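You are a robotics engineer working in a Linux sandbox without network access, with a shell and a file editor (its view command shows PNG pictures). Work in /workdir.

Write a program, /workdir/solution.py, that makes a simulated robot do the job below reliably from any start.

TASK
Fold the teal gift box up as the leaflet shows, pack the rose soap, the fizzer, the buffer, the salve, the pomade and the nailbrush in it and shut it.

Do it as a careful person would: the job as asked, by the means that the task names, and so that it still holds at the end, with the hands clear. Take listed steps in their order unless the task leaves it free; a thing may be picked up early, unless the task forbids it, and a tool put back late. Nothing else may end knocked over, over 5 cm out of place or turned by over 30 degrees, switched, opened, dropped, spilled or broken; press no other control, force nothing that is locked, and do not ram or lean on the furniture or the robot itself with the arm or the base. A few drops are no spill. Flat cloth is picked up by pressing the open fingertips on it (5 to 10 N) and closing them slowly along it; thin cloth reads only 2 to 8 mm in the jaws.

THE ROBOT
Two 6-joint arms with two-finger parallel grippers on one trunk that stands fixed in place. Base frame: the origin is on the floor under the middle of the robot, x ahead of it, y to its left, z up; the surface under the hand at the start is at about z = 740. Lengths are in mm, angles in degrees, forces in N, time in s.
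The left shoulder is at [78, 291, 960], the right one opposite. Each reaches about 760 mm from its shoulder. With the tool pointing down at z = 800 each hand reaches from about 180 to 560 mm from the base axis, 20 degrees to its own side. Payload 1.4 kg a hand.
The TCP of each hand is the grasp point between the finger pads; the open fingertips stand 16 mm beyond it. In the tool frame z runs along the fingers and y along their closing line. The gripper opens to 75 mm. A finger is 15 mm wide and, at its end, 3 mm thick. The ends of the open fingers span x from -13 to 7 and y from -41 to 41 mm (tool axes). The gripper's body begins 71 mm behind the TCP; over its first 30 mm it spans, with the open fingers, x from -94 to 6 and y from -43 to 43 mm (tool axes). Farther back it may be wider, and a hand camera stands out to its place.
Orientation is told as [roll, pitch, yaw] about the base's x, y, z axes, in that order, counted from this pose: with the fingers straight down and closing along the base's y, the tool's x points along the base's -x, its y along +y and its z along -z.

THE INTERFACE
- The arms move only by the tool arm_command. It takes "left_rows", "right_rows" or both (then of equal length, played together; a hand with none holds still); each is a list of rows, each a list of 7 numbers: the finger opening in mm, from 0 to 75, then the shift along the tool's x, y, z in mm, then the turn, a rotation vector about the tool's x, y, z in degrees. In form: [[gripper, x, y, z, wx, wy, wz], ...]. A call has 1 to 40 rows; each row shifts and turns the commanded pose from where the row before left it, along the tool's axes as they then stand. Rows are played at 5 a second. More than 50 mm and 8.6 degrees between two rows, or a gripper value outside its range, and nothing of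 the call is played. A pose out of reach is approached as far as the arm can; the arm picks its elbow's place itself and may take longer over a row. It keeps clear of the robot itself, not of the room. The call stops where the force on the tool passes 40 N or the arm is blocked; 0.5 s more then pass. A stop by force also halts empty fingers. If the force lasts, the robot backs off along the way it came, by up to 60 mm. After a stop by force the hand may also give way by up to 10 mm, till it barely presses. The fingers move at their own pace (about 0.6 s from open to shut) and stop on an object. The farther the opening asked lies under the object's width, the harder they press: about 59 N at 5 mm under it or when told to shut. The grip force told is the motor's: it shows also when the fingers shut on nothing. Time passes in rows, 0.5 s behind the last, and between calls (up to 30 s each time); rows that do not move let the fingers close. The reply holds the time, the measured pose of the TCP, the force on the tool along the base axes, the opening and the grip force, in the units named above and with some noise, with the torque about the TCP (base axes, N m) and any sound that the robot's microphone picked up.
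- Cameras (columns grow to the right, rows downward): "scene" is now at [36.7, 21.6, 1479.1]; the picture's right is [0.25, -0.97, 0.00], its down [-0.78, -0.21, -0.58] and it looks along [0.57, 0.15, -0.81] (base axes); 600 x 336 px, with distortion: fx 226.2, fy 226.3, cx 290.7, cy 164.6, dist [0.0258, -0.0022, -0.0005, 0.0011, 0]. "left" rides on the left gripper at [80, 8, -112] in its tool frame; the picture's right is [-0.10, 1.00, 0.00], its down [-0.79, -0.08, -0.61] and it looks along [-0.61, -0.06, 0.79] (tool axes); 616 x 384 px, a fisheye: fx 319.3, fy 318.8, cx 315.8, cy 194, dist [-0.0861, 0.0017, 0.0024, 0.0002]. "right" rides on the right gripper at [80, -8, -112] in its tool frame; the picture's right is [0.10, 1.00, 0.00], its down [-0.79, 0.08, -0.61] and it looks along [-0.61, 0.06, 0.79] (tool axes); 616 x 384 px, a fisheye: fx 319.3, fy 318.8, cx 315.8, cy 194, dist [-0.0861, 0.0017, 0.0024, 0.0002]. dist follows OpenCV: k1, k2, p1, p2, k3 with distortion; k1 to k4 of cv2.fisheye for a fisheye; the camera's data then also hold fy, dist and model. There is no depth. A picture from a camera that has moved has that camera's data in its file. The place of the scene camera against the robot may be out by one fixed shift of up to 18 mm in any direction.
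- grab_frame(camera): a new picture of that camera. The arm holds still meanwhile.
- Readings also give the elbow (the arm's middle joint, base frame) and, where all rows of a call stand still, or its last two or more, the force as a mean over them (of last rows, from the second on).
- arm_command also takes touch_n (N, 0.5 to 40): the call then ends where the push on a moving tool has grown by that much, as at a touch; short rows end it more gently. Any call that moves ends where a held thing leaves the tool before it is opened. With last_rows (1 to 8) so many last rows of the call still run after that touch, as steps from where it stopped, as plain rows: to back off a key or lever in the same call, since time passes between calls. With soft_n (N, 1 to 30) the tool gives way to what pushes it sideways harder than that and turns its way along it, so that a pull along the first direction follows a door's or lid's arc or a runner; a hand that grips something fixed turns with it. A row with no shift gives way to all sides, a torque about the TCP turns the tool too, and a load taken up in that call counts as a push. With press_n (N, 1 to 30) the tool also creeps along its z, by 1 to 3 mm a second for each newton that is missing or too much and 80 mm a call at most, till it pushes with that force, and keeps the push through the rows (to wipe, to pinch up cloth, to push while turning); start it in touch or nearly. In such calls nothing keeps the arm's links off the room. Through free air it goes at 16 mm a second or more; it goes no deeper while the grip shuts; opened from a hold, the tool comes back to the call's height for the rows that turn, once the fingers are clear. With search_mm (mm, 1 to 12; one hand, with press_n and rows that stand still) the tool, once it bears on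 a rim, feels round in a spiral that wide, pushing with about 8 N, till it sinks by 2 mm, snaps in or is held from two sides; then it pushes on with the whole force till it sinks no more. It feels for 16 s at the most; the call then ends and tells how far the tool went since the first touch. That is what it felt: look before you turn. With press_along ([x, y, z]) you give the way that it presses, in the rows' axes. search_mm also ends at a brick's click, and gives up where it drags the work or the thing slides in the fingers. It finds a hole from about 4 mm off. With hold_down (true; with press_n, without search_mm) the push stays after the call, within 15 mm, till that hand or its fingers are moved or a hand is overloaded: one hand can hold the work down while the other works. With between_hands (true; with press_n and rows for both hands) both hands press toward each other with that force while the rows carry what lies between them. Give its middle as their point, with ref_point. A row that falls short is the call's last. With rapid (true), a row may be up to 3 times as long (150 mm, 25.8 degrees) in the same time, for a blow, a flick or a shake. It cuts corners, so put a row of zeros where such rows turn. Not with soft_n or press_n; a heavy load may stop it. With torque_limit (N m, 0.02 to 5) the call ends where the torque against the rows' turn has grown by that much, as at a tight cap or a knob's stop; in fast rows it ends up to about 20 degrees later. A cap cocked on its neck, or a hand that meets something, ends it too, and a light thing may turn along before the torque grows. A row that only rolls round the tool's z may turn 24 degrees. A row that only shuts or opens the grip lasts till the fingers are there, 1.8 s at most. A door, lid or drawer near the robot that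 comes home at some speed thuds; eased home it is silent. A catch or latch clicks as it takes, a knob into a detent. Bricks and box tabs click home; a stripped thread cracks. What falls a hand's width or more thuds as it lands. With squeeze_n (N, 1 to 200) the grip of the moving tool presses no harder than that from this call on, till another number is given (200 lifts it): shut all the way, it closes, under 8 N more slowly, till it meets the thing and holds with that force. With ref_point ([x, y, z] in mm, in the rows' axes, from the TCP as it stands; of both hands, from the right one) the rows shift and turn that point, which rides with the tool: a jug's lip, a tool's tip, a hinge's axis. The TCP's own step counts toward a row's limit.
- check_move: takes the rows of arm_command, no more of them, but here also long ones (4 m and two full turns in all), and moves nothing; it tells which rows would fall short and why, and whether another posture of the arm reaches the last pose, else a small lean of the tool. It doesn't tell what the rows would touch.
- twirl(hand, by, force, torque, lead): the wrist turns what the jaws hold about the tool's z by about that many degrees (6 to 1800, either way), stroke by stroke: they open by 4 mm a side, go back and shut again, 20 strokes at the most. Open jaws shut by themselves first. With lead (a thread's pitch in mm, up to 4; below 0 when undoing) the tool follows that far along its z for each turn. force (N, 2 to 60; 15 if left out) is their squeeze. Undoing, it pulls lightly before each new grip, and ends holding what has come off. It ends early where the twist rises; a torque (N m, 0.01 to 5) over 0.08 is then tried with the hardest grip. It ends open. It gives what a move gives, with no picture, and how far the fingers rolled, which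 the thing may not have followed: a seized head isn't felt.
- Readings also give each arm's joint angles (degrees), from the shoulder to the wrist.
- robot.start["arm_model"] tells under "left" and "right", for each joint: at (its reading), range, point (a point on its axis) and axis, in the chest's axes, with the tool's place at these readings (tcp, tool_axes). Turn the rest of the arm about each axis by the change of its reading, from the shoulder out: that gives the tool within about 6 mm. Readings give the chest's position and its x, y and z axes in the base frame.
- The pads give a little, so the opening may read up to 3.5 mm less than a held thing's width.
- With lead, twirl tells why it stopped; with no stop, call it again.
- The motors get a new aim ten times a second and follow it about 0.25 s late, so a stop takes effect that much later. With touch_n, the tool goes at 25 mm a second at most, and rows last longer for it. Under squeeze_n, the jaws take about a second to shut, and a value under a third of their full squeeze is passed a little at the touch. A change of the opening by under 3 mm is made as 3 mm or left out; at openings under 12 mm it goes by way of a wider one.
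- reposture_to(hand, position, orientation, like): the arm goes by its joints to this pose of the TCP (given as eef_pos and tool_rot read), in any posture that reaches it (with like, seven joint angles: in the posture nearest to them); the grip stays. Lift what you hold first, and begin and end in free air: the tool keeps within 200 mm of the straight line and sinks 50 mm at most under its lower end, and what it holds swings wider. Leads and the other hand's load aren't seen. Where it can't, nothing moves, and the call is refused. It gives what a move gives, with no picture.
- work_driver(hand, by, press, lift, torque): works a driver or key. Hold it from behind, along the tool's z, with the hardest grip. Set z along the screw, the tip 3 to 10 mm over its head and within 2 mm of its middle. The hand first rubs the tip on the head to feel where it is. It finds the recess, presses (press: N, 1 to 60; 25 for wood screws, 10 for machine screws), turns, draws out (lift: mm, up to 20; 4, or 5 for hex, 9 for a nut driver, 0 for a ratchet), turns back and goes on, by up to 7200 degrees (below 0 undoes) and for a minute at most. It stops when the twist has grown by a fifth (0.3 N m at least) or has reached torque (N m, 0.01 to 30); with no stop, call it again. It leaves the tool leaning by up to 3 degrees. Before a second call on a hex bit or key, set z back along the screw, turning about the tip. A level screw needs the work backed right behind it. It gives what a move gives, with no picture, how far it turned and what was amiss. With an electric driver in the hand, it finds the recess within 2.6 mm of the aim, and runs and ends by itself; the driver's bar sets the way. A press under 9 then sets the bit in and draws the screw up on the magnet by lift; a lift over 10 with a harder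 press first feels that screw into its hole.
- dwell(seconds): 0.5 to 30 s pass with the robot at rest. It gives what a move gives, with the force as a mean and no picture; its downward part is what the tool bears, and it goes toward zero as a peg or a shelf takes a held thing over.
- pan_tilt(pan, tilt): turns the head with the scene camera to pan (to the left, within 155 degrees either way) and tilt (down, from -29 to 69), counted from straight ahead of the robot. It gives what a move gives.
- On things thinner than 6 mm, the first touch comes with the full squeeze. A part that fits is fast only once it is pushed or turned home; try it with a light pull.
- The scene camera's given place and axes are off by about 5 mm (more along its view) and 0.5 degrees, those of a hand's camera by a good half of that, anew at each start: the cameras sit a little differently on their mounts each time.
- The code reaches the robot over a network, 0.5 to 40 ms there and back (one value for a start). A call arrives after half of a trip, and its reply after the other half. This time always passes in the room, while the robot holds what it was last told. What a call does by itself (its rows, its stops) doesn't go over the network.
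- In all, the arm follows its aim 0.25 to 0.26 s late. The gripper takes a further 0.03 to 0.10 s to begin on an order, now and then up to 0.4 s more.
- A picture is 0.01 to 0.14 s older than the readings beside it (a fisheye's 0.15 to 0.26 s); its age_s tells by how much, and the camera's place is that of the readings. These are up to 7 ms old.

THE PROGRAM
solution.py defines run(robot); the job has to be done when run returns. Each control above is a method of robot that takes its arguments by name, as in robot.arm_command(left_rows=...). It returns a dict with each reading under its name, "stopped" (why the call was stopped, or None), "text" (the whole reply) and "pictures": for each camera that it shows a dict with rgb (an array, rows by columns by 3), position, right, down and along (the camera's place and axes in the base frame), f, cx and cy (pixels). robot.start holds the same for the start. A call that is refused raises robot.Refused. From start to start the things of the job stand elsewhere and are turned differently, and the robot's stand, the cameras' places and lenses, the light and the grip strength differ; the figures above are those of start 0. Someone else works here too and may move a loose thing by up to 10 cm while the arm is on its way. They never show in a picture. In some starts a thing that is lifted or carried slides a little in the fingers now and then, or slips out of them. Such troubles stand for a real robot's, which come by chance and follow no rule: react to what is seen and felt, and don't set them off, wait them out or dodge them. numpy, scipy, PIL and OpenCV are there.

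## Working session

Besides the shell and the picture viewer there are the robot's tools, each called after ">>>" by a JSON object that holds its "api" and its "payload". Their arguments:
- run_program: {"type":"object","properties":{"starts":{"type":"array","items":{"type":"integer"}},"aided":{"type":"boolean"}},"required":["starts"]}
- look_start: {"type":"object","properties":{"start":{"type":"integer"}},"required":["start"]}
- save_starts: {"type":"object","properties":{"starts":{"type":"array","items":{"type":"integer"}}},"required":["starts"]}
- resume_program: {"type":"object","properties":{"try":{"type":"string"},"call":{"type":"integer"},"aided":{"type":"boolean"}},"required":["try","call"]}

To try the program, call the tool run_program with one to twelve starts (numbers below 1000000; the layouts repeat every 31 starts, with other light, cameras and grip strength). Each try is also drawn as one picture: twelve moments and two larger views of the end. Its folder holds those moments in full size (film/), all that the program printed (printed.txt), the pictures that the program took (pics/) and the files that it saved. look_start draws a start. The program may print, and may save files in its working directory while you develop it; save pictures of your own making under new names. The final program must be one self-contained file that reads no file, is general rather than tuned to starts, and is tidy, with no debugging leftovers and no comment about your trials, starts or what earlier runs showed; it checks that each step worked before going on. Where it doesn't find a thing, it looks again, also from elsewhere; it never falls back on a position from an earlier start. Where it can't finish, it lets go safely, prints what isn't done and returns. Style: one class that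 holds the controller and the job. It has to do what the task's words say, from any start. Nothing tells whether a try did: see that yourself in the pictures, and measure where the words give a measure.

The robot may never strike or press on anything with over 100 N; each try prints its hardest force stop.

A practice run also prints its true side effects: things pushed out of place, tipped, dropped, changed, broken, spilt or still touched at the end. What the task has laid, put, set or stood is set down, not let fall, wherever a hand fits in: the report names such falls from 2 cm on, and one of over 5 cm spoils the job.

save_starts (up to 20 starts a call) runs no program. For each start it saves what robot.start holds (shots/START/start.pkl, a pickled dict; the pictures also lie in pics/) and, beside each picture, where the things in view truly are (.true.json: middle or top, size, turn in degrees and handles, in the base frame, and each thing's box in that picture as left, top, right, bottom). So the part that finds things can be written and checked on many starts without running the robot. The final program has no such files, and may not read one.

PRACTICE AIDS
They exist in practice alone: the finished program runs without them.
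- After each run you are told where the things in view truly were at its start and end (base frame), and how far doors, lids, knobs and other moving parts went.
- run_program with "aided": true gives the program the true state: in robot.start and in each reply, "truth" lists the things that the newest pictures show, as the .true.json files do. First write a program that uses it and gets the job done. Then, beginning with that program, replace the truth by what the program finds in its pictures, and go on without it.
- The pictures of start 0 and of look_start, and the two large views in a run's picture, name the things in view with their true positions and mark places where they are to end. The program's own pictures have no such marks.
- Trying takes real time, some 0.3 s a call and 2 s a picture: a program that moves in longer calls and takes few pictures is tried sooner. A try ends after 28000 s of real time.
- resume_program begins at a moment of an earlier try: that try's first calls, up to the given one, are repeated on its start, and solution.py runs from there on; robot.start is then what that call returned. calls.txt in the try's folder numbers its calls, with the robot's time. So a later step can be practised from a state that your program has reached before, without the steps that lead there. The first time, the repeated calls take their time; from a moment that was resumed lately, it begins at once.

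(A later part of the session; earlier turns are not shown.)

```bash
cd /workdir && cat src/a_head.py
```

```text
"""Fold the teal mailer box, pack the six toiletries in it and shut it.

Lengths are in mm, angles in degrees, forces in N.  The box frame has its origin under
the middle of the box's floor, x away from the robot, y toward the lid and z up.
"""
import re
from functools import partial
from itertools import product
from types import SimpleNamespace

import cv2
import numpy as np
from scipy.optimize import least_squares
from scipy.spatial.transform import Rotation

EX, EY, EZ = np.eye(3)
TABLE = 740.0
SIDE = {"left": 1.0, "right": -1.0}
OTHER = {"left": "right", "right": "left"}

TIP = np.array([0.0, 0.0, 16.0])  # between the fingertips, in tool axes
JOINT_LOW = np.array([-148.0, -88.0, 18.0, -88.0, 2.0, -118.0])
JOINT_HIGH = np.array([148.0, 118.0, 150.0, 88.0, 178.0, 118.0])
JOINT_FRICTION = np.array([0.28, 0.72, 0.55, 0.42, 0.40, 0.45])  # lag it causes
JOINT_STIFFNESS = np.array([80.0, 80.0, 80.0, 10.0, 10.0, 10.0])  # N m / rad
JOINT_GIVE = np.array([0.02, 0.02, 0.03, 0.55, 0.6, 0.6])  # degrees / N m, unseen by the motors
# Arm calibration: joint offsets, base shift, base tilt, sag, camera turn, camera shift.
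CAL_MEAN = np.r_[np.zeros(9), 0.0, -1.3, 0.06, 0.05, 0.4, 0.7, np.zeros(6)]
CAL_SPREAD = np.r_[[3.0] * 6, [15.0] * 3, 0.7, 0.7, 0.05, 0.1, 0.3, 0.5, [0.4] * 3, [4.0] * 3]

DARK = 22.0  # colours cannot be told below this brightness
CARD = 3.0
LOW = 34.0  # a panel raised by less than this does not slide up a finger
ABOVE = 0.0, 75.0, 65.0, 45.0  # roll, opening, height and offset of a pinch held over its crease


def unit(v):
    v = np.asarray(v, float)
    return v / np.linalg.norm(v, axis=-1, keepdims=True)


def cos(a):
    return np.cos(np.radians(a))


def sin(a):
    return np.sin(np.radians(a))


def turn(vector):
    """Matrix of a rotation vector."""
    return cv2.Rodrigues(np.radians(np.asarray(vector, float)))[0]


def turn_vector(matrix):
    return Rotation.from_matrix(matrix).as_rotvec(degrees=True)


def tool_axes(along, camera_side):
    """Tool orientation from the way the fingers point and the side its camera is on."""
    z = unit(along)
    x = unit(camera_side - np.dot(camera_side, z) * z)
    return np.column_stack([x, np.cross(z, x), z])


def frame(axes, origin):
    T = np.eye(4)
    T[:3, :3], T[:3, 3] = axes, origin
    return T


def place(T, points):
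    return np.asarray(points, float) @ T[:3, :3].T + T[:3, 3]


def inverse_kinematics(hand, p, R):
    """Joint angles of the nominal arm for a TCP pose, None if it is too far."""
    s, x, z = SIDE[hand], R[:, 0], R[:, 2]
    wrist = p - 166.2 * z - 44.0 * x - [60.0, 300.0 * s, 960.0]
    azimuth = np.arctan2(wrist[1], wrist[0])
    out = np.array([np.cos(azimuth), np.sin(azimuth), 0.0])
    across = np.array([-out[1], out[0], 0.0])
    pitch = np.arctan2(z @ out, z[2]) % (2 * np.pi)
    r = wrist @ out - 73.9 * np.sin(pitch) - 20.0
    h = wrist[2] - 73.9 * np.cos(pitch)
    bend = (r * r + h * h - 264.0**2 - 252.2**2) / (2 * 264.0 * 252.2)
    if abs(bend) > 1:
        return None
    elbow = np.arccos(bend)
    q2 = np.arctan2(r, h) - np.arctan2(252.2 * np.sin(elbow), 264.0 + 252.2 * bend)
    q3 = elbow + np.radians(13.76)
    lean = np.arcsin(np.clip(z @ across, -1, 1))
    link = out * np.sin(pitch) + EZ * np.cos(pitch)
    x0 = out * np.cos(pitch) - EZ * np.sin(pitch)
    y0 = across * np.cos(lean) - link * np.sin(lean)
    roll = np.arctan2(x @ y0, x @ x0)
    return np.degrees([-s * azimuth, q2, q3, pitch - q2 - q3, np.pi / 2 + s * lean, -s * roll])


def forward_kinematics(hand, q):
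    """TCP, tool axes, joint places and joint axes of the nominal arm."""
    s = SIDE[hand]
    out = np.array([cos(q[0]), -s * sin(q[0]), 0.0])
    across = np.array([-out[1], out[0], 0.0])
    pitch = q[1] + q[2] + q[3]
    upper, fore, link, x0 = (
        out * sin(a) + EZ * cos(a) for a in (q[1], q[1] + q[2] - 13.76, pitch, pitch + 90)
    )
    foot = np.array([60.0, 300.0 * s, 960.0])
    places = np.cumsum([foot, 20.0 * out, 264.0 * upper, 252.2 * fore, 73.9 * link, 0 * out], 0)
    lean = s * (q[4] - 90)
    z = link * cos(lean) + across * sin(lean)
    y0 = across * cos(lean) - link * sin(lean)
    x, y = x0 * cos(q[5]) - s * y0 * sin(q[5]), y0 * cos(q[5]) + s * x0 * sin(q[5])
    axes = np.array([-s * EZ, across, across, across, -s * x0, -s * z])
    return places[4] + 166.2 * z + 44.0 * x, np.column_stack([x, y, z]), places, axes


def joint_errors(hand, q, cal):
    """True minus read joint angles: fixed offsets and the sag under the arm's weight."""
    _, R, places, axes = forward_kinematics(hand, q)
    middles = np.vstack([(places[1:4] + places[2:5]) / 2, places[4] + R @ [10.0, 0.0, 62.0]])
    weights = np.array([1.3, 0.9, 0.45, 1.15]) * 9.81e-3
    errors = cal[:6].copy()
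    for j in range(1, 5):
        lever = weights[j - 1 :] @ (middles[j - 1 :] - places[j])
        errors[j] += cal[10 + j] * (lever[0] * axes[j, 1] - lever[1] * axes[j, 0])
    return errors


def true_pose(hand, q, cal):
    """Calibrated TCP, tool axes and joint places for joint readings."""
    p, R, places, _ = forward_kinematics(hand, q + joint_errors(hand, q, cal))
    tilt = turn([cal[9], cal[10], 0.0])
    T = frame(tilt, places[0] + cal[6:9] - tilt @ places[0])
    return place(T, p), tilt @ R, place(T, places)


def true_joints(hand, p, R, cal):
    """Joint readings that put the real TCP at a pose, None if it is too far."""
    tilt = turn([cal[9], cal[10], 0.0])
    foot = np.array([60.0, 300.0 * SIDE[hand], 960.0])
    q = inverse_kinematics(hand, tilt.T @ (p - foot - cal[6:9]) + foot, tilt.T @ R)
    return None if q is None else q - joint_errors(hand, q - cal[:6], cal)


def joint_margin(q):
    return -99.0 if q is None else min((q - JOINT_LOW).min(), (JOINT_HIGH - q).min())


def arm_spheres(hand, q, cal, opening):
    """Rows of x, y, z, radius that cover fingers, gripper, camera and arm."""
    s = SIDE[hand]
    spheres = []
    for back in (3, 10, 18, 27, 38, 52, 70):
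        radius = 2.5 + 0.15 * back
        for x in np.linspace(9 - radius, radius - 5 - 0.69 * back, 2 if back < 15 else 4):
            y = opening / 2 + radius - 1
            spheres += [(x, y, 16 - back, radius), (x, -y, 16 - back, radius)]
    spheres += [(x, y, -86, 17) for x in (-79, -56, -32, -9) for y in (-28, 0, 28)]
    spheres += [(-44, 0, z, 32) for z in (-112, -138, -164)]
    spheres += [(x, 8 * s, -127, 9) for x in range(0, 72, 12)] + [(88, 8 * s, -122, 22)]
    spheres = np.array(spheres, float)
    p, R, places = true_pose(hand, q, cal)
    spheres[:, :3] = spheres[:, :3] @ R.T + p
    motor = s * forward_kinematics(hand, q)[3][4]
    links = [(*(places[4] + 50 * motor), 33), (*((places[3] + places[4]) / 2 + 30 * motor), 30)]
    links += [(*c, 40) for c in np.linspace(places[3], places[2], 8)]
    links += [(*c, 50) for c in np.linspace(places[2], places[1], 6)]
    return np.vstack([spheres, links])


def make_panels():
    """The flat blank: each panel's parent, crease, outward direction, length and outline."""

    def mirrored(points):
        return [(-x, y) for x, y in points[::-1]]

    def panel(parent, crease, outward, outline):
        outline = np.array(outline, float)
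        return SimpleNamespace(
            parent=parent,
            crease=np.array([*crease, CARD / 2]),
            outward=np.array([*outward, 0.0]),
            length=((outline - crease) @ outward).max(),
            outline=outline,
        )

    middle = {
        "floor": (None, 0.0, 1, [(96.5, -81.6), (96.5, 81.6)]),
        "front wall": ("floor", -81.6, -1, [(96.5, -130.7), (96.5, -81.6)]),
        "rim": ("front wall", -130.7, -1, [(94, -137.3), (94, -130.7)]),
        "inner wall": ("rim", -137.3, -1, [(91, -183.3), (94, -137.3)]),
        "back wall": ("floor", 81.6, 1, [(95.5, 81.6), (95.5, 130.6)]),
        "lid": ("back wall", 130.6, 1, [(92, 130.6), (92, 283.7)]),
        "flap": ("lid", 283.7, 1, [(87, 283.7), (75, 324.7)]),
    }
    panels = {
        name: panel(parent, (0, y), (0, way), half + mirrored(half))
        for name, (parent, y, way, half) in middle.items()
    }
    wall = [(96.5, -78), (145.6, -78), (145.6, 78), (96.5, 78)]
    front_ear = [(99, -78), (99, -137.5), (133, -137.5), (144, -119), (144, -78)]
    back_ear = [(99, 78), (144, 78), (144, 117), (133, 134.5), (99, 134.5)]
    wing = [(92, 137.5), (100, 139.5), (108, 144), (117.5, 154.5), (133, 181), (133, 261)]
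    for side, s, shape in (("near", -1, mirrored), ("far", 1, list)):
        name = side + " wall"
        panels[name] = panel("floor", (96.5 * s, 0), (s, 0), shape(wall))
        panels[side + " front ear"] = panel(name, (121 * s, -78), (0, -1), shape(front_ear))
        panels[side + " back ear"] = panel(name, (121 * s, 78), (0, 1), shape(back_ear))
        panels[side + " wing"] = panel("lid", (92 * s, 221), (s, 0), shape(wing + [(92, 276.5)]))
    return panels


PANELS = make_panels()
CREASES = list(PANELS)[1:]


def panel_frames(box, angles):
    """For each panel the transform from the flat blank to where it is folded to.

    The inner wall's angle is shared between the creases on both sides of the rim.
    """
    frames = {"floor": box}
    for name in CREASES:
        panel = PANELS[name]
        angle = angles["inner wall"] / 2 if name in ("rim", "inner wall") else angles[name]
        R = turn(angle * np.array([panel.outward[1], -panel.outward[0], 0.0]))
        frames[name] = frames[panel.parent] @ frame(R, panel.crease - R @ panel.crease)
    return frames


def make_edges():
    """Points and outward normals along every panel's outline, and the panels' face planes."""
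    points, normals, owners, planes = [], [], [], []
    carried = np.zeros((len(PANELS), len(CREASES)))
    for index, (name, panel) in enumerate(PANELS.items()):
        faces = [(0, 0, -1, 0)]
        for a, b in zip(panel.outline, np.roll(panel.outline, -1, 0)):
            length = np.linalg.norm(b - a)
            normal = np.array([b[1] - a[1], a[0] - b[0]]) / length
            faces.append((*normal, 0, -normal @ a))
            for t in np.linspace(3, length - 3, max(1, int(length / 5))):
                x, y = a + (b - a) * t / length
                on_tab = y < -183 and 42 < abs(x) < 80
                if not on_tab:
                    points.append((x, y, CARD / 2))
                    normals.append((*normal, 0))
                    owners.append(index)
        planes.append(faces + [(0, 0, 1, -CARD)] * (9 - len(faces)))
        while name != "floor":
            carried[index, CREASES.index(name)] = 1
            name = PANELS[name].parent
    return SimpleNamespace(
        points=np.array(points),
        normals=np.array(normals),
        owners=np.array(owners),
        planes=np.array(planes, float),
        carried=carried,
    )


EDGES = make_edges()


def cast(eye, rays, frames):
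    """Distance along each ray to each of the panels in frames, infinite for a miss."""
    planes = np.array(
        [EDGES.planes[list(PANELS).index(n)] @ np.linalg.inv(T) for n, T in frames.items()]
    )
    slope = planes[..., :3] @ rays.T
    t = -(planes @ [*eye, 1.0])[..., None] / (slope + 1e-12)
    enter = np.where(slope < 0, t, 0.0).max(1)
    leave = np.where(slope >= 0, t, np.inf).min(1)
    return np.where(enter < leave, enter, np.inf)


def project(view, points):
    """Pixels of points of the room."""
    X = (np.asarray(points, float) - view.eye) @ view.axes
    k = view.distortion
    if view.fisheye:
        r = np.hypot(X[..., 0], X[..., 1]) + 1e-9
        t = np.minimum(np.arctan2(r, X[..., 2]), 1.5)
        flat = X[..., :2] * (t * np.polyval([*k[3::-1], 1], t * t) / r)[..., None]
    else:
        x, y = (X[..., i] / np.maximum(X[..., 2], 1) for i in (0, 1))
        r2 = np.minimum(x * x + y * y, 4)
        gain = np.polyval([k[4], k[1], k[0], 1], r2) + 2 * (k[2] * y + k[3] * x)
        flat = np.stack([x * gain + k[3] * r2, y * gain + k[2] * r2], -1)
    return flat * view.focal + view.centre


def sight_lines(view, pixels):
    """Unit rays through pixels, in the room's axes."""
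    pixels = np.asarray(pixels, float).reshape(-1, 1, 2)
    K = np.diag([*view.focal, 1.0])
    K[:2, 2] = view.centre
    if view.fisheye:
        flat = cv2.fisheye.undistortPoints(pixels, K, view.distortion[:4])
    else:
        flat = cv2.undistortPoints(pixels, K, view.distortion)
    return unit(np.column_stack([flat[:, 0], np.ones(len(flat))])) @ view.axes.T


def at_height(view, rays, z):
    return view.eye + rays * ((z - view.eye[2]) / np.minimum(rays[:, 2], -1e-3))[:, None]


def sample(image, pixels):
    pixels = pixels.astype(np.float32)
    return cv2.remap(image, pixels[..., 0], pixels[..., 1], cv2.INTER_LINEAR, None, 1)


def unhidden(view, rays):
    """Which rays lie in the picture and pass clear of the robot's arms."""
    pixels = project(view, view.eye + 100 * rays)
    inside = ((pixels > 5) & (pixels < np.array(view.rgb.shape[1::-1]) - 6)).all(1)
    offsets = view.arms[:, :3] - view.eye
    distances = np.linalg.norm(offsets, axis=1)
    outside = distances > view.arms[:, 3] + 15
    widths = (view.arms[outside, 3] + 2) / distances[outside] + 0.01
    hidden = (rays @ unit(offsets[outside]).T > np.sqrt(1 - widths**2)).any(1)
    return inside & ~hidden & (rays @ view.axes[:, 2] > 0.5)


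def outline(view, frames):
    """The points where teal should be seen to end, at the background or at a dark cut edge.

    Gives the points, the directions away from the teal, the panels they move with and
    whether the end is a clear one rather than a thin line between two teal faces.
    """
    T = np.array(list(frames.values()))[EDGES.owners]
    middle = np.einsum("nij,nj->ni", T[:, :3, :3], EDGES.points) + T[:, :3, 3]
    shown = unhidden(view, unit(middle - view.eye))
    T, middle, owners = T[shown], middle[shown], EDGES.owners[shown]
    side = np.einsum("nij,nj->ni", T[:, :3, :3], EDGES.normals[shown])
    rays, distances = unit(middle - view.eye), np.linalg.norm(middle - view.eye, axis=1)
    facing = (rays * T[:, :3, 2]).sum(1)
    face = -T[:, :3, 2] * np.sign(facing)[:, None] * CARD / 2
    away = unit(np.cross(np.cross(side, face), rays) + 1e-9)
    away *= np.sign((away * (side - face * ((rays * side).sum(1) < 0)[:, None])).sum(1))[:, None]
    cut = np.maximum(-2 * (away * face).sum(1), 0) / distances
    inside, *behind = (
        cast(view.eye, unit(middle + face - view.eye) + away * gap[:, None], frames).min(0)
        for gap in (0 * cut - 0.022, cut + 0.003, cut + 0.014)
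    )
    seen, wide = np.min(behind, 0) > distances + 10, cut * view.focal[0] > 3.5
    lit = sample(view.rgb, project(view, middle + face - 2 * away)[None])[0].max(1) > DARK
    shaded = (face[:, 2] < 0.1) & (not view.fisheye)
    first = seen & lit & ~shaded & np.isfinite(inside)
    second = seen & (wide | shaded) & np.isfinite(behind).all(0)
    return (
        np.vstack([(middle + face)[first], (middle - face)[second]]),
        np.vstack([away[first], -away[second]]),
        np.r_[owners[first], owners[second]],
        np.r_[(wide | np.isinf(behind).all(0))[first], second[second]],
    )


def find_edges(view, points, away, free, reach):
    """Look across each expected edge for the real one.  Gives its pixel and if it was found."""
    pixels = project(view, points)
    across = unit(project(view, points + away) - pixels)
    steps = np.arange(-reach - 3, reach + 3.1, 0.5)
    lines = pixels[:, None] + across[:, None] * steps[:, None]
    tint, teal = sample(view.rgb, lines) @ [-1.0, 0.5, 0.5], sample(view.teal, lines) > 0.5
    drop = tint[:, 4:-8] - tint[:, 8:-4]
    drop = np.where(free[:, None], drop, abs(drop))
    peak = (drop >= np.roll(drop, 1, 1)) & (drop >= np.roll(drop, -1, 1))
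    contrast = np.minimum(drop / (abs(tint[:, :-12]) + 10), 0.6)
    ends = teal[:, :-12] & ~(teal[:, 12:] & free[:, None])
    score = contrast * (ends & peak & (contrast > 0.2))
    best = (score / (1 + (steps[6:-6] / reach) ** 2)).argmax(1)
    rows = np.arange(len(best))
    near = tint[rows[:, None], best[:, None] + np.arange(13)]
    slope = np.diff(near, axis=1) * (near[:, 8] - near[:, 4])[:, None]
    slope = np.maximum(slope - 0.4 * slope.max(1)[:, None], 0) + 1e-9
    offset = steps[best] + slope @ (np.arange(12) * 0.5 + 0.25) / slope.sum(1)
    return pixels + across * offset[:, None], score[rows, best] > 0


def fit_box(view, box, angles, pivot, spread, reaches):
    """Fit the box's pose and crease angles to its edges in one picture.

    spread is how far the guess may be out: three shifts, three turns about pivot, then the
    creases.  reaches are the search distances in pixels, from coarse to fine.
    """
    change = np.zeros(len(spread))
    fit = SimpleNamespace()
    for reach in (*reaches, None):
        R = turn(change[3:6])
        fit.box = frame(R, pivot + change[:3] - R @ pivot) @ box
        fit.angles = {n: angles[n] + d for n, d in zip(CREASES, change[6:])}
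        if reach is None:
            return fit
        frames = panel_frames(fit.box, fit.angles)
        points, away, owners, free = outline(view, frames)
        fit.quality = fit.support = 0.0
        if free.sum() < 25:
            return fit
        pixels, found = find_edges(view, points, away, free, reach)
        found &= free | (reach <= 4)
        if found.sum() < 20:
            return fit
        expected = free.sum()
        points, away, owners, free = points[found], away[found], owners[found], free[found]
        error = (sight_lines(view, pixels[found]) - unit(points - view.eye)) * away
        error = error.sum(1) * view.focal[0]
        gain = away * (view.focal[0] / np.linalg.norm(points - view.eye, axis=1))[:, None]
        J = [*gain.T, *np.radians(np.cross(points - pivot, gain)).T]
        for name, carried in zip(CREASES, EDGES.carried[owners].T):
            T = frames[name]
            arm = points - place(T, PANELS[name].crease)
            axis = np.cross(T[:3, :3] @ PANELS[name].outward, T[:3, 2])
            J.append(np.radians(np.cross(arm, gain) @ axis) * carried)
        J = np.array(J).T
        step = np.zeros(len(spread))
        for scale in reach * np.array([1.0, 0.5, 0.25, 0.25]):
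            weight = np.where(free, 1.0, 0.3) / (1 + ((error - J @ step) / scale) ** 2) ** 2
            fit.information = J.T @ (J * weight[:, None]) * (3 / reach)
            total = fit.information + np.diag(spread**-2.0)
            pull = J.T @ (weight * error) * (3 / reach) - change / spread**2
            step = np.linalg.solve(total, pull)
        change += step
        fit.quality = (free & (abs(error - J @ step) < 1.5)).sum() / expected
        fit.support = (fit.quality - 0.4) * expected
```

```bash
cd /workdir && cat src/b_motion.py
```

```text
class BoxPacker:
    """The two-arm controller and the job.  A step that cannot be done raises RuntimeError."""

    def __init__(self, robot):
        self.robot = robot
        self.reading = robot.start
        self.arms = {}
        for hand in SIDE:
            self.arms[hand] = SimpleNamespace(cal=CAL_MEAN.copy(), opening=75.0, box=None)
            self.resync(hand)
        self.head = np.eye(4)  # correction of the scene camera's given place
        self.box = np.eye(4)  # mirrored when the lid lies to the robot's right
        self.angles = dict.fromkeys(CREASES, 0.0)
        self.front_hand, self.lid_hand = "right", "left"
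        self.set_share = 0.68  # share of a fold beyond its elastic range that the card keeps

    # ------------------------------------------------------------------ motion

    def joints(self, hand):
        """Joint readings, made finer by the tool's pose, less what a push bends the arm by."""
        angles = Rotation.from_euler("xyz", self.reading[hand + "_tool_rot"], degrees=True)
        R = angles.as_matrix() @ np.diag([-1.0, 1.0, -1.0])
        fine = inverse_kinematics(hand, np.array(self.reading[hand + "_eef_pos"]), R)
        read = np.delete(self.reading[hand + "_joint angles"], 2)
        read = read if fine is None else np.clip(fine, read - 0.05, read + 0.05)
        return read - self.arms[hand].bend

    def opening(self, hand):
        return self.reading[hand + "_opening"]

    def resync(self, hand):
        """Take the measured pose as the commanded one."""
        arm = self.arms[hand]
        arm.bend, arm.doubtful = np.zeros(6), True
        arm.goal = self.joints(hand)
        arm.command = forward_kinematics(hand, arm.goal)[:2]
        arm.lead, arm.push, arm.point, arm.queue = np.zeros(6), np.zeros(3), TIP, []

    def feel_command(self, hand):
        """After a stop, find the exact command again: moving joints trail it by their friction."""
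        arm = self.arms[hand]
        if arm.doubtful:
            arm.doubtful = False
            trails, goal = [], arm.goal
            for way in (1, -1):
                self.add_goal(hand, goal + (way + 1) * JOINT_FRICTION * [1, -1, 1, -1, 1, 1])
                self.play()
                trails.append(inverse_kinematics(hand, *arm.command) - self.joints(hand))
            q = inverse_kinematics(hand, *arm.command) - np.mean(trails, 0)
            arm.command = forward_kinematics(hand, q)[:2]

    def pose(self, hand, point=TIP, q=None):
        """Where a point of the tool is, and the tool's axes."""
        p, R, _ = true_pose(hand, self.joints(hand) if q is None else q, self.arms[hand].cal)
        return p + R @ point, R

    def solve(self, hand, p, R, point=TIP):
        return true_joints(hand, p - R @ point, R, self.arms[hand].cal)

    def spheres(self, hand, q=None):
        q = self.joints(hand) if q is None else q
        return arm_spheres(hand, q, self.arms[hand].cal, self.opening(hand))

    def force(self, hand):
        """The push at the tool's working point, from how far each joint trails its command."""
        arm = self.arms[hand]
        q = self.joints(hand) + arm.bend
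        p, R, places, axes = forward_kinematics(hand, q)
        levers = np.cross(axes, p + R @ arm.point - places) / 1000
        lag = np.degrees(levers) / (JOINT_STIFFNESS * JOINT_FRICTION)[:, None]
        return np.linalg.pinv(lag) @ ((inverse_kinematics(hand, *arm.command) - q) / JOINT_FRICTION)

    def add_row(self, hand):
        """Queue the command that holds the goal against friction and gives the wanted push."""
        arm = self.arms[hand]
        p, R, places, axes = forward_kinematics(hand, arm.goal)
        torque = np.cross(axes, p + R @ arm.point - places) @ arm.push / 1000
        arm.bend = torque * JOINT_GIVE
        q = arm.goal + arm.lead + arm.bend + np.degrees(torque / JOINT_STIFFNESS)
        p, R = forward_kinematics(hand, np.clip(q, JOINT_LOW, JOINT_HIGH))[:2]
        arm.queue.append((arm.opening, p, R))

    def add_goal(self, hand, q):
        arm = self.arms[hand]
        step = q - arm.goal
        limit = np.maximum(JOINT_FRICTION, abs(arm.lead) - 0.1 * abs(step))
        arm.lead = np.clip(arm.lead + 3 * step, -limit, limit)
        arm.goal = q
        self.add_row(hand)

    def add_line(self, hand, p=None, R=None, point=None, opening=None, push=None, step=15.0):
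        """Queue a straight move of a point of the tool; what is not given stays as it is."""
        arm = self.arms[hand]
        arm.point = arm.point if point is None else point
        arm.opening = arm.opening if opening is None else float(np.clip(opening, 0, 75))
        p0, R0 = self.pose(hand, arm.point, arm.goal)
        push0 = arm.push
        shift = np.zeros(3) if p is None else p - p0
        twist = np.zeros(3) if R is None else turn_vector(R0.T @ R)
        more = np.zeros(3) if push is None else push - push0
        rows = [shift / step, twist / min(4, step / 2), more / min(4, step / 2)]
        count = int(np.linalg.norm(rows, axis=1).max()) + 1
        for t in np.arange(1, count + 1) / count:
            q = self.solve(hand, p0 + shift * t, R0 @ turn(twist * t), arm.point)
            if joint_margin(q) < -5:
                self.play()
                raise RuntimeError(f"the {hand} hand cannot reach")
            arm.push = push0 + more * t
            self.add_goal(hand, q)

    def next_rows(self, hand):
        """The rows that lead through as many of the queued poses as one call takes."""
        arm, rows = self.arms[hand], []
        while len(rows) < min(40, len(arm.queue)):
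            (p, R), (opening, p1, R1) = arm.command, arm.queue[len(rows)]
            shift, twist = R.T @ (p1 - p), turn_vector(R.T @ R1)
            parts = max(1, np.linalg.norm(shift) / 48, np.linalg.norm(twist) / 8.4)
            arm.command = p + R @ shift / parts, R @ turn(twist / parts)
            if parts > 1:
                arm.queue.insert(len(rows), (opening, *arm.command))
            rows.append(np.r_[opening, shift / parts, twist / parts].tolist())
        return rows

    def play(self, **options):
        """Send the queued moves of both arms, and check that they were carried out."""
        while any(arm.queue for arm in self.arms.values()):
            rows = {hand: self.next_rows(hand) for hand in SIDE if self.arms[hand].queue}
            done = max(map(len, rows.values()))
            for hand, own in rows.items():
                own += [[own[-1][0]] + [0.0] * 6] * (done - len(own))
            named = {hand + "_rows": own for hand, own in rows.items()}
            self.reading = self.robot.arm_command(**named, **options)
            stopped, text = self.reading["stopped"], self.reading["text"]
            emptied = re.search(r"stopped in row (\d+).*left the tool", text)
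            if emptied:
                done = int(emptied[1]) - 1
            elif stopped or "short by" in text:
                for hand in SIDE if stopped else rows:
                    self.resync(hand)
                raise RuntimeError(stopped or "an arm fell short of its way")
            for hand, arm in self.arms.items():
                arm.queue = arm.queue[done:]
                if emptied:
                    arm.command = forward_kinematics(hand, self.joints(hand) + arm.bend)[:2]
                    arm.doubtful = True
                    self.add_row(hand)

    def grip(self, hand, opening, squeeze=15.0):
        self.arms[hand].opening = float(np.clip(opening, 0, 75))
        self.add_row(hand)
        self.play(squeeze_n=squeeze)

    def move(self, hand, *where, squeeze=None, **how):
        self.add_line(hand, *where, **how)
        self.play(**({"squeeze_n": squeeze} if squeeze else {}))

    def wait(self, seconds=0.5):
        self.reading = self.robot.dwell(seconds=seconds)

    def settle(self, hand, tolerance=1.2):
        """Take out what friction has left between the goal and the arm."""
        arm = self.arms[hand]
        for _ in range(3):
            miss = self.pose(hand)[0] - self.pose(hand, q=arm.goal)[0]
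            if np.linalg.norm(miss) < tolerance:
                break
            error = arm.goal - self.joints(hand)
            way = np.sign(error)
            lead = way * np.clip(way * arm.lead + abs(error), 0.7 * JOINT_FRICTION, 3.0)
            arm.lead = np.where(abs(error) < 0.07, arm.lead, lead)
            self.add_row(hand)
            self.play()

    def insist(self, hand, limit, tolerance=2.5):
        """Push harder, up to a limit, until the tool is at its goal.  Tells if it got there."""
        arm = self.arms[hand]
        for last in (False, False, False, False, True):
            miss = self.pose(hand, arm.point, arm.goal)[0] - self.pose(hand, arm.point)[0]
            if last or np.linalg.norm(miss) < tolerance:
                return np.linalg.norm(miss) < tolerance
            p, R, places, axes = forward_kinematics(hand, arm.goal)
            levers = np.cross(axes, p + R @ arm.point - places)
            push = arm.push + np.linalg.solve(levers.T / JOINT_STIFFNESS @ levers, 1000 * miss)
            self.move(hand, push=push * min(1.0, limit / np.linalg.norm(push)), step=3.0)

    def headroom(self, hand, q, height):
        """How far the hand is above a height over the table, and above the robot's deck."""
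        spheres = self.spheres(hand, q)[:-12]
        floor = np.where(spheres[:, 0] - spheres[:, 3] < 180, 915.0, TABLE + height)
        return (spheres[:, 2] - spheres[:, 3] - floor).min()

    def add_swing(self, hand, goal, height=60.0, opening=None):
        """Queue a move by the joints, arched so that the hand keeps its height."""
        if joint_margin(goal) < 0:
            raise RuntimeError(f"the {hand} hand cannot reach")
        arm = self.arms[hand]
        arm.opening = arm.opening if opening is None else opening
        start = arm.goal
        count = int(abs((goal - start) / [3.0, 3.0, 4.0, 5.0, 5.0, 6.0]).max() * 1.3) + 2
        for t in np.arange(1, count) / count:
            q = start + (goal - start) * (t - 0.06 * sin(360 * t))
            for _ in range(int(2.5 * count * min(t, 1 - t))):
                if self.headroom(hand, q, height) > 0:
                    break
                q[1] -= 1.0
            self.add_goal(hand, q)
        self.add_goal(hand, goal)

    def park(self, *hands):
        for hand in hands:
            self.add_swing(hand, np.array([-45.0, 5.0, 92.0, 75.0, 90.0, 0.0]), 100.0)
        self.play()
        for hand in hands:
            self.feel_command(hand)

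    def box_pose(self, box, at, along, side, offset=np.zeros(3)):
        """Room pose for a pose in the box frame; offset leads from the tip to the point meant."""
        B = box[:3, :3]
        R = tool_axes(B @ along, B @ side)
        return place(box, at), R, TIP + R.T @ B @ offset

    def add_reach(self, hand, *pose, push=None, **how):
        """Queue a straight move in the box frame, as this hand last saw the box."""
        box = self.arms[hand].box
        push = None if push is None else box[:3, :3] @ push
        self.add_line(hand, *self.box_pose(box, *pose), push=push, **how)

    def reach(self, hand, *pose, squeeze=None, **how):
        self.add_reach(hand, *pose, **how)
        self.play(**({"squeeze_n": squeeze} if squeeze else {}))

    def hover(self, hand, *pose, height=60.0, opening=None):
        self.arms[hand].box = self.box
        self.add_swing(hand, self.solve(hand, *self.box_pose(self.box, *pose)), height, opening)
        self.play()

    def margin(self, hand, *pose):
        return joint_margin(self.solve(hand, *self.box_pose(self.box, *pose)))

    def in_box(self, hand):
        """Where the tool's working point is in the box frame."""
        arm = self.arms[hand]
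        return place(np.linalg.inv(arm.box), self.pose(hand, arm.point)[0])

    def lift(self, hand, height=75.0):
        """Stop pressing and go straight up."""
        arm = self.arms[hand]
        self.add_line(hand, push=np.zeros(3))
        p = self.pose(hand, arm.point, arm.goal)[0]
        self.move(hand, np.r_[p[:2], max(p[2], TABLE + height)], step=12.0)
```

```bash
cd /workdir && cat src/d_fold.py
```

```text
    # ----------------------------------------------------------------- folding

    def slant(self, hand, *spots):
        """Finger and camera directions, in the box frame, for work at some spots.

        The tool leans toward its shoulder, no more than it must.
        """
        out = place(self.box, np.mean(spots, 0)) - [60.0, 300.0 * SIDE[hand], 0.0]
        out = self.box[:3, :3].T @ unit(out * [1, 1, 0])
        slants = [(out * sin(lean) - EZ * cos(lean), -out) for lean in range(0, 45, 4)]
        spots = [spot + z * EZ for spot in spots for z in (0, 70)]
        return max(slants, key=lambda s: min(18, *(self.margin(hand, spot, *s) for spot in spots)))

    def hold(self, hand, spot, force, slant=None):
        """Press the box to the table with a fingertip."""
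        spot = np.array([*spot, CARD])
        slant = slant or self.slant(hand, spot)
        self.hover(hand, spot + 75 * EZ, *slant, opening=0.0)
        self.look(hand)
        self.add_reach(hand, spot + 5 * EZ, *slant, step=10.0)
        self.reach(hand, spot, *slant, push=-force * EZ, step=2.0)

    def withdraw(self, *hands):
        for hand in hands:
            self.lift(hand)
        self.park(*hands)

    def slide_blank(self, x, y):
        """Slide the blank square to the robot, with a fingertip of each hand pressed on it."""
        spots = {self.front_hand: np.array([0.0, -40, CARD]), self.lid_hand: np.array([0.0, 190, CARD])}
        mirror = SIDE[self.lid_hand]
        goal = frame(np.diag([1.0, mirror, 1.0]), [x, y * mirror, TABLE])
        for _ in range(6):
            self.find_box()
            start = self.box
            ways = {hand: place(goal, spot) - place(start, spot) for hand, spot in spots.items()}
            far = max(np.linalg.norm(way) for way in ways.values())
            if far < 12:
                return
            slants = {}
            for hand, spot in spots.items():
                slants[hand] = self.slant(hand, spot, spot + 1.2 * ways[hand] @ start[:3, :3])
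                self.hover(hand, spot + 70 * EZ, *slants[hand], opening=0.0)
            for hand, spot in spots.items():
                self.look(hand)
                self.reach(hand, spot + 4 * EZ, *slants[hand], step=10.0)
            for hand, spot in spots.items():
                self.add_reach(hand, spot, *slants[hand], push=-7 * EZ, step=1.6)
            self.play()
            twist = turn_vector(goal[:3, :3] @ start[:3, :3].T)
            for hand, spot in spots.items():
                first = self.pose(hand, q=self.arms[hand].goal)[0] - place(start, spot)
                pull = 4 * ways[hand] / max(np.linalg.norm(ways[hand]), 15)
                self.add_line(hand, push=pull * 0.99 - 7 * EZ)
                for t in np.linspace(0, 1.15 + 7 / far, int(far / 8) + 3)[1:]:
                    box = frame(turn(twist * t) @ start[:3, :3], (start + (goal - start) * t)[:3, 3])
                    self.add_line(hand, place(box, spot) + first)
            self.play()
            for hand in spots:
                self.add_line(hand, self.pose(hand)[0] + 3 * EZ, push=np.zeros(3))
            self.play()
            for hand in spots:
                self.lift(hand)
            self.box = goal
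        raise RuntimeError("the blank does not slide into place")

    @staticmethod
    def pinch_pose(plan, roll, gap, height=0.0, back=None):
        """One fingertip stands back from a crease; the other is rolled up about it."""
        outward, tilt = plan.panel.outward, plan.twist * max(roll - 10, 0)
        across = outward * cos(roll) + EZ * sin(roll)
        along = (outward * sin(roll) - EZ * cos(roll)) * cos(tilt) + plan.side * sin(tilt)
        height += CARD / 2 + 2 * sin(roll) + 4 * abs(sin(tilt))
        anchor = plan.spot - (back or plan.back) * outward + height * EZ
        return anchor, along, plan.side, -across * gap / 2

    @staticmethod
    def pinch_gap(plan, roll, angle):
        """The opening at which such a pinch holds its panel at an angle."""
        ahead = angle - roll
        if ahead < 90:
            return plan.back * cos(roll) + plan.panel.length * cos(ahead) + CARD / 2 * sin(ahead)
        return (CARD / 2 + plan.back * sin(angle) + CARD * cos(angle)) / sin(ahead)

    def plan_pinch(self, hand, name, goal, liked=EZ):
        """The pinch, among places along a crease, in which the hand can roll farthest."""
        panel, angle = PANELS[name], max(self.angles[name], 0.0)
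        tangent = np.cross(EZ, panel.outward)
        plans = []
        for shift, side, twist in product(range(-36, 37, 18), (tangent, -tangent), (0, -0.5, 0.5)):
            for roll in range(58 if angle < LOW else 46, 9, -4):
                plan = SimpleNamespace(panel=panel, angle=angle, side=side, twist=twist, roll=roll)
                plan.spot = panel.crease + shift * tangent
                plan.back, plan.goal = 5.0, roll + angle
                if angle >= LOW:
                    back = (panel.length - 12) * sin(goal - roll) / sin(roll)
                    plan.back, plan.goal = min(back, 48.0, 68 - panel.length * cos(angle)), goal
                poses = [ABOVE, (-6, 70, 8), (10, 70, 15), (roll, 70)]
                poses.append((roll, self.pinch_gap(plan, roll, plan.goal)))
                worst = min(self.margin(hand, *self.pinch_pose(plan, *pose)) for pose in poses)
                if worst > 2:
                    plan.merit = roll + 0.1 * min(worst, 20) + 5 * side @ liked
                    plan.merit -= 0.02 * abs(shift) + 6 * abs(twist)
                    plans.append(plan)
                    break
        if not plans:
            raise RuntimeError(f"the {name} is out of reach")
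        return max(plans, key=lambda plan: plan.merit)

    def pinch(self, hand, plan, goal, dip):
        """Pin the card at a crease with one finger and fold the panel up with the other.

        dip is how much lower than the pinning fingertip the other one is set.
        Gives the angle that the panel was folded to.
        """
        pose, gap_at = partial(self.pinch_pose, plan), partial(self.pinch_gap, plan)
        width = gap_at(0, plan.angle)
        gap, level = min(75.0, width + 10), -np.degrees(dip / width)
        above = 8 + plan.panel.length * sin(plan.angle)
        self.add_reach(hand, *pose(level, gap, above), opening=gap, step=10.0)
        self.reach(hand, *pose(level, gap, 7), step=10.0)
        self.settle(hand, 2.5)
        self.add_reach(hand, *pose(level, gap), push=-4.0 * EZ, step=1.2)
        self.reach(hand, *pose(level, gap), push=-20.0 * EZ, step=6.0)
        roll = (self.pry if plan.angle < LOW else self.bend_over)(hand, plan, level)
        held = self.opening(hand)
        reached = min(np.arange(roll, 180.0), key=lambda angle: abs(gap_at(roll, angle) - held - 4))
        if goal > plan.goal > 130:
            reached = self.bear_down(hand, plan, goal)
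        for gap in np.linspace(held, 70, 6)[1:]:
            self.add_reach(hand, *pose(roll, gap), opening=gap, push=-5.0 * EZ * (gap < 70))
        self.add_reach(hand, *pose(max(roll - 10, 10), 70, 15))
        self.reach(hand, *pose(*ABOVE), opening=75.0)
        return 0.0 if plan.angle < 15 and held < width - 20 else reached

    def pry(self, hand, plan, level):
        """Take a low panel between its crease and its edge, and roll it up."""
        pose = partial(self.pinch_pose, plan)
        plan.back = 0.0
        width = self.pinch_gap(plan, 0, plan.angle)
        self.reach(hand, *pose(level, width - 2), opening=width - 20, squeeze=24.0)
        self.wait()
        for roll in np.minimum([2, 15, 30, 45, 60], plan.roll):
            self.reach(hand, *pose(roll, self.opening(hand) + 2), step=5.0, squeeze=15.0)
            lost = plan.angle < 15 and self.opening(hand) < width - 15
            if roll == plan.roll or lost:
                return roll

    def bend_over(self, hand, plan, level):
        """Close the fingers while rolling, so that the outer one pushes a raised panel over."""
        closing = 8.0
        for roll in np.minimum([level, 3, 8, 14, 21, 28, 35, 42] + [50] * 6, plan.roll):
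            gap = self.opening(hand)
            angle = max(plan.goal - 1.2 * (plan.roll - roll), roll + 60)
            asked = max(gap - closing - 10, self.pinch_gap(plan, roll, angle) - 4)
            pose = self.pinch_pose(plan, roll, max(gap - closing, asked) + 2)
            self.reach(hand, *pose, opening=asked, push=-20.0 * EZ, step=4.0, squeeze=13.0)
            closing = np.clip(gap - self.opening(hand), 0, 8)
            if roll == plan.roll and closing < 1:
                break
        return roll

    def bear_down(self, hand, plan, goal):
        """Press a wall that leans far over still lower, with the outer finger alone.

        The other fingertip is raised so far that it lands when the wall is at the goal.
        """
        outward, gap = plan.panel.outward, self.opening(hand)
        tip = self.in_box(hand) + gap * (outward * cos(plan.roll) + EZ * sin(plan.roll))
        radius = np.hypot((tip - plan.spot) @ outward, tip[2] - CARD)
        end = plan.spot + radius * (outward * cos(goal) + EZ * sin(goal)) + CARD / 2 * EZ
        roll = np.degrees(np.arcsin(min(radius * sin(goal) / gap, 0.5)))
        _, along, side, offset = self.pinch_pose(plan, roll, gap)
        push = -EZ - 0.25 * outward
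        self.reach(hand, tip, along, side, -offset, opening=gap, push=13 * push, step=4.0)
        self.reach(hand, end, along, side, -offset, push=26 * push, step=3.0)
        self.move(hand, push=10 * push)
        return goal

    def fold(self, hand, name, rest, limit):
        """Fold a panel over, at most to limit, until it stays near the angle rest."""
        side, misses = EZ, 0
        for _ in range(12):
            angle = self.angles[name]
            goal = min(limit if angle > 50 else 125, 18 + rest / self.set_share)
            eared = name in ("near wall", "far wall")
            plan = self.plan_pinch(hand, name, min(goal, 131) if eared else goal, side)
            if side @ plan.side < 0.5:
                side = plan.side
                self.hover(hand, *self.pinch_pose(plan, *ABOVE), opening=75.0)
                self.look(hand, name)
                continue
            reached = self.pinch(hand, plan, goal, CARD + 1 + misses % 3 if angle < 8 else 1.5)
            self.angles[name] = max(angle, (reached - 18) * self.set_share)
            self.look(hand, name)
            if reached > goal - 6 and angle >= LOW:
                self.set_share = float(np.clip(self.angles[name] / (goal - 18), 0.5, 0.9))
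            misses += self.angles[name] < angle + 3
            if self.angles[name] > rest - 4 or goal == limit < reached + 8:
                break
        if self.angles[name] < rest - 20:
            raise RuntimeError(f"the {name} does not stay up")

    def fold_side_walls(self):
        for name, x in (("far wall", 375), ("near wall", 410)):
            self.slide_blank(x, -40)
            self.fold(self.front_hand, name, 89, 160)
        self.park(self.front_hand)

    def fold_wings(self):
        self.slide_blank(400, -105)
        for name in ("far wing", "near wing"):
            self.fold(self.lid_hand, name, 93, 170)
        self.fold(self.lid_hand, "flap", 100, 172)
        self.park(self.lid_hand)

    def ear_pose(self, name, angle, height=0.0):
        """The fingers stand astride an ear, which is turned to an angle."""
        panel = PANELS[name]
        wall = (self.angles[panel.parent] + 86) / 2
        T = panel_frames(np.eye(4), {**self.angles, name: angle, panel.parent: wall})[name]
        way = np.sign(panel.crease[0])
        side = way * (panel.outward * cos(max(angle, 20)) - way * EX * sin(max(angle, 20)))
        top = place(T, [144 * way, *panel.crease[1:]] + 38 * panel.outward)
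        return top + height * EZ, -EZ, side, 19 * EZ - 6 * side

    def fold_ear(self, hand, name):
        """Turn an ear in between the nearly shut fingers, which spares the wall that bears it."""
        pose = partial(self.ear_pose, name)
        self.hover(hand, *pose(30, 40), opening=60.0)
        self.look(hand, name)
        for goal in (147, 152, 156):
            angle = max(self.angles[name], 0.0)
            if angle > 62:
                return
            self.add_reach(hand, *pose(angle, 25), opening=70.0)
            self.reach(hand, *pose(angle), step=8.0)
            self.settle(hand, 5.0)
            self.grip(hand, 5.0)
            for now in np.linspace(angle, goal, 16):
                self.add_reach(hand, *pose(now))
            self.play()
            for now in np.linspace(goal, 75, 8):
                self.add_reach(hand, *pose(now), opening=5.0 if now > 115 else 18.0)
            self.reach(hand, *pose(75, 45), opening=50.0, step=8.0)
            self.angles[name] = 72.0
            self.look(hand, name)
        raise RuntimeError(f"the {name} does not stay in")

    def fold_ears(self):
        self.slide_blank(375, -10)
        for end, hand, y in (("front", self.front_hand, 200), ("back", self.lid_hand, -160)):
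            self.hold(OTHER[hand], (0, y), 12.0)
            for side in ("far", "near"):
                self.fold_ear(hand, f"{side} {end} ear")
            self.withdraw(*SIDE)

    def crease_inner_wall(self):
        self.fold(self.front_hand, "inner wall", 58, 165)
        self.park(self.front_hand)

    @staticmethod
    def front_pose(angle, radius, roll, gap, height=0.0):
        """The outer fingertip lies against the front wall, and the other one is rolled up."""
        wall = PANELS["front wall"]
        tip = wall.crease + turn(-angle * EX) @ [0.0, -radius, -CARD / 2] + height * EZ
        R = turn(roll * EX)
        return tip, R @ -EZ, -EX, R @ EY * -gap / 2

    def fold_front(self):
        """Raise the front wall with one finger and roll the inner wall in with the other."""
        hand, pose = self.front_hand, self.front_pose
        holder = np.array([-15, 30, CARD]), turn(-18 * EX) @ -EZ, -EX
        self.park(*SIDE)
        self.hold(self.lid_hand, holder[0][:2], 20.0, holder[1:])
        self.hover(hand, *pose(0, 90, 40, 75, 60), opening=75.0)
        self.look(hand, "inner wall")
        self.add_reach(hand, *pose(0, 90, 40, 75, 25), step=10.0)
        self.reach(hand, *pose(0, 70, 40, 75, 7), step=10.0)
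        self.reach(hand, *pose(0, 66, 40, 75, 2), push=-3 * EZ, step=1.5)
        self.reach(hand, *pose(0, 50, 40, 75, 2), push=4 * EY - EZ, step=3.0)
        for angle in range(10, 61, 10):
            self.add_reach(hand, *pose(angle, 52, 40, 75), push=turn(-angle * EX) @ [0, 2, 3], step=4.0)
        self.play()
        self.add_reach(hand, *pose(30, 75, 40, 75), push=0 * EZ, step=6.0)
        self.reach(hand, *pose(8, 62, 50, 75), step=6.0)
        for angle, roll in ((12, 50), (30, 50), (45, 50), (60, 48), (75, 45), (90, 42)):
            self.add_reach(hand, *pose(angle, 38, roll, 75), push=turn(-angle * EX) @ [0, 0, 2 + angle / 30], step=4.0)
        self.play()
        self.insist(hand, 12.0)
        self.snap(hand)
        self.roll_in()

    def roll_in(self):
        hand, pose = self.front_hand, self.front_pose
        for radius, roll, gap in ((38, 58, 75), (38, 58, 60), (38, 58, 45), (38, 44, 44), (38, 30, 41), (38, 18, 38), (36, 6, 34), (28, 0, 28), (20, 0, 22), (15, 0, 14)):
            self.reach(hand, *pose(90, radius, roll, gap), opening=gap, step=4.0, squeeze=20.0)
            self.wait()
        self.reach(hand, *pose(90, 10, 0, 10), opening=0.0, push=3 * EY, squeeze=30.0)
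        self.wait(1.0)
        self.snap(hand)
        self.grip(hand, self.opening(hand) + 30)
        self.snap(hand)

    def steps(self):
        return [self.calibrate, self.fold_side_walls, self.fold_ears, self.crease_inner_wall, self.fold_front]
```

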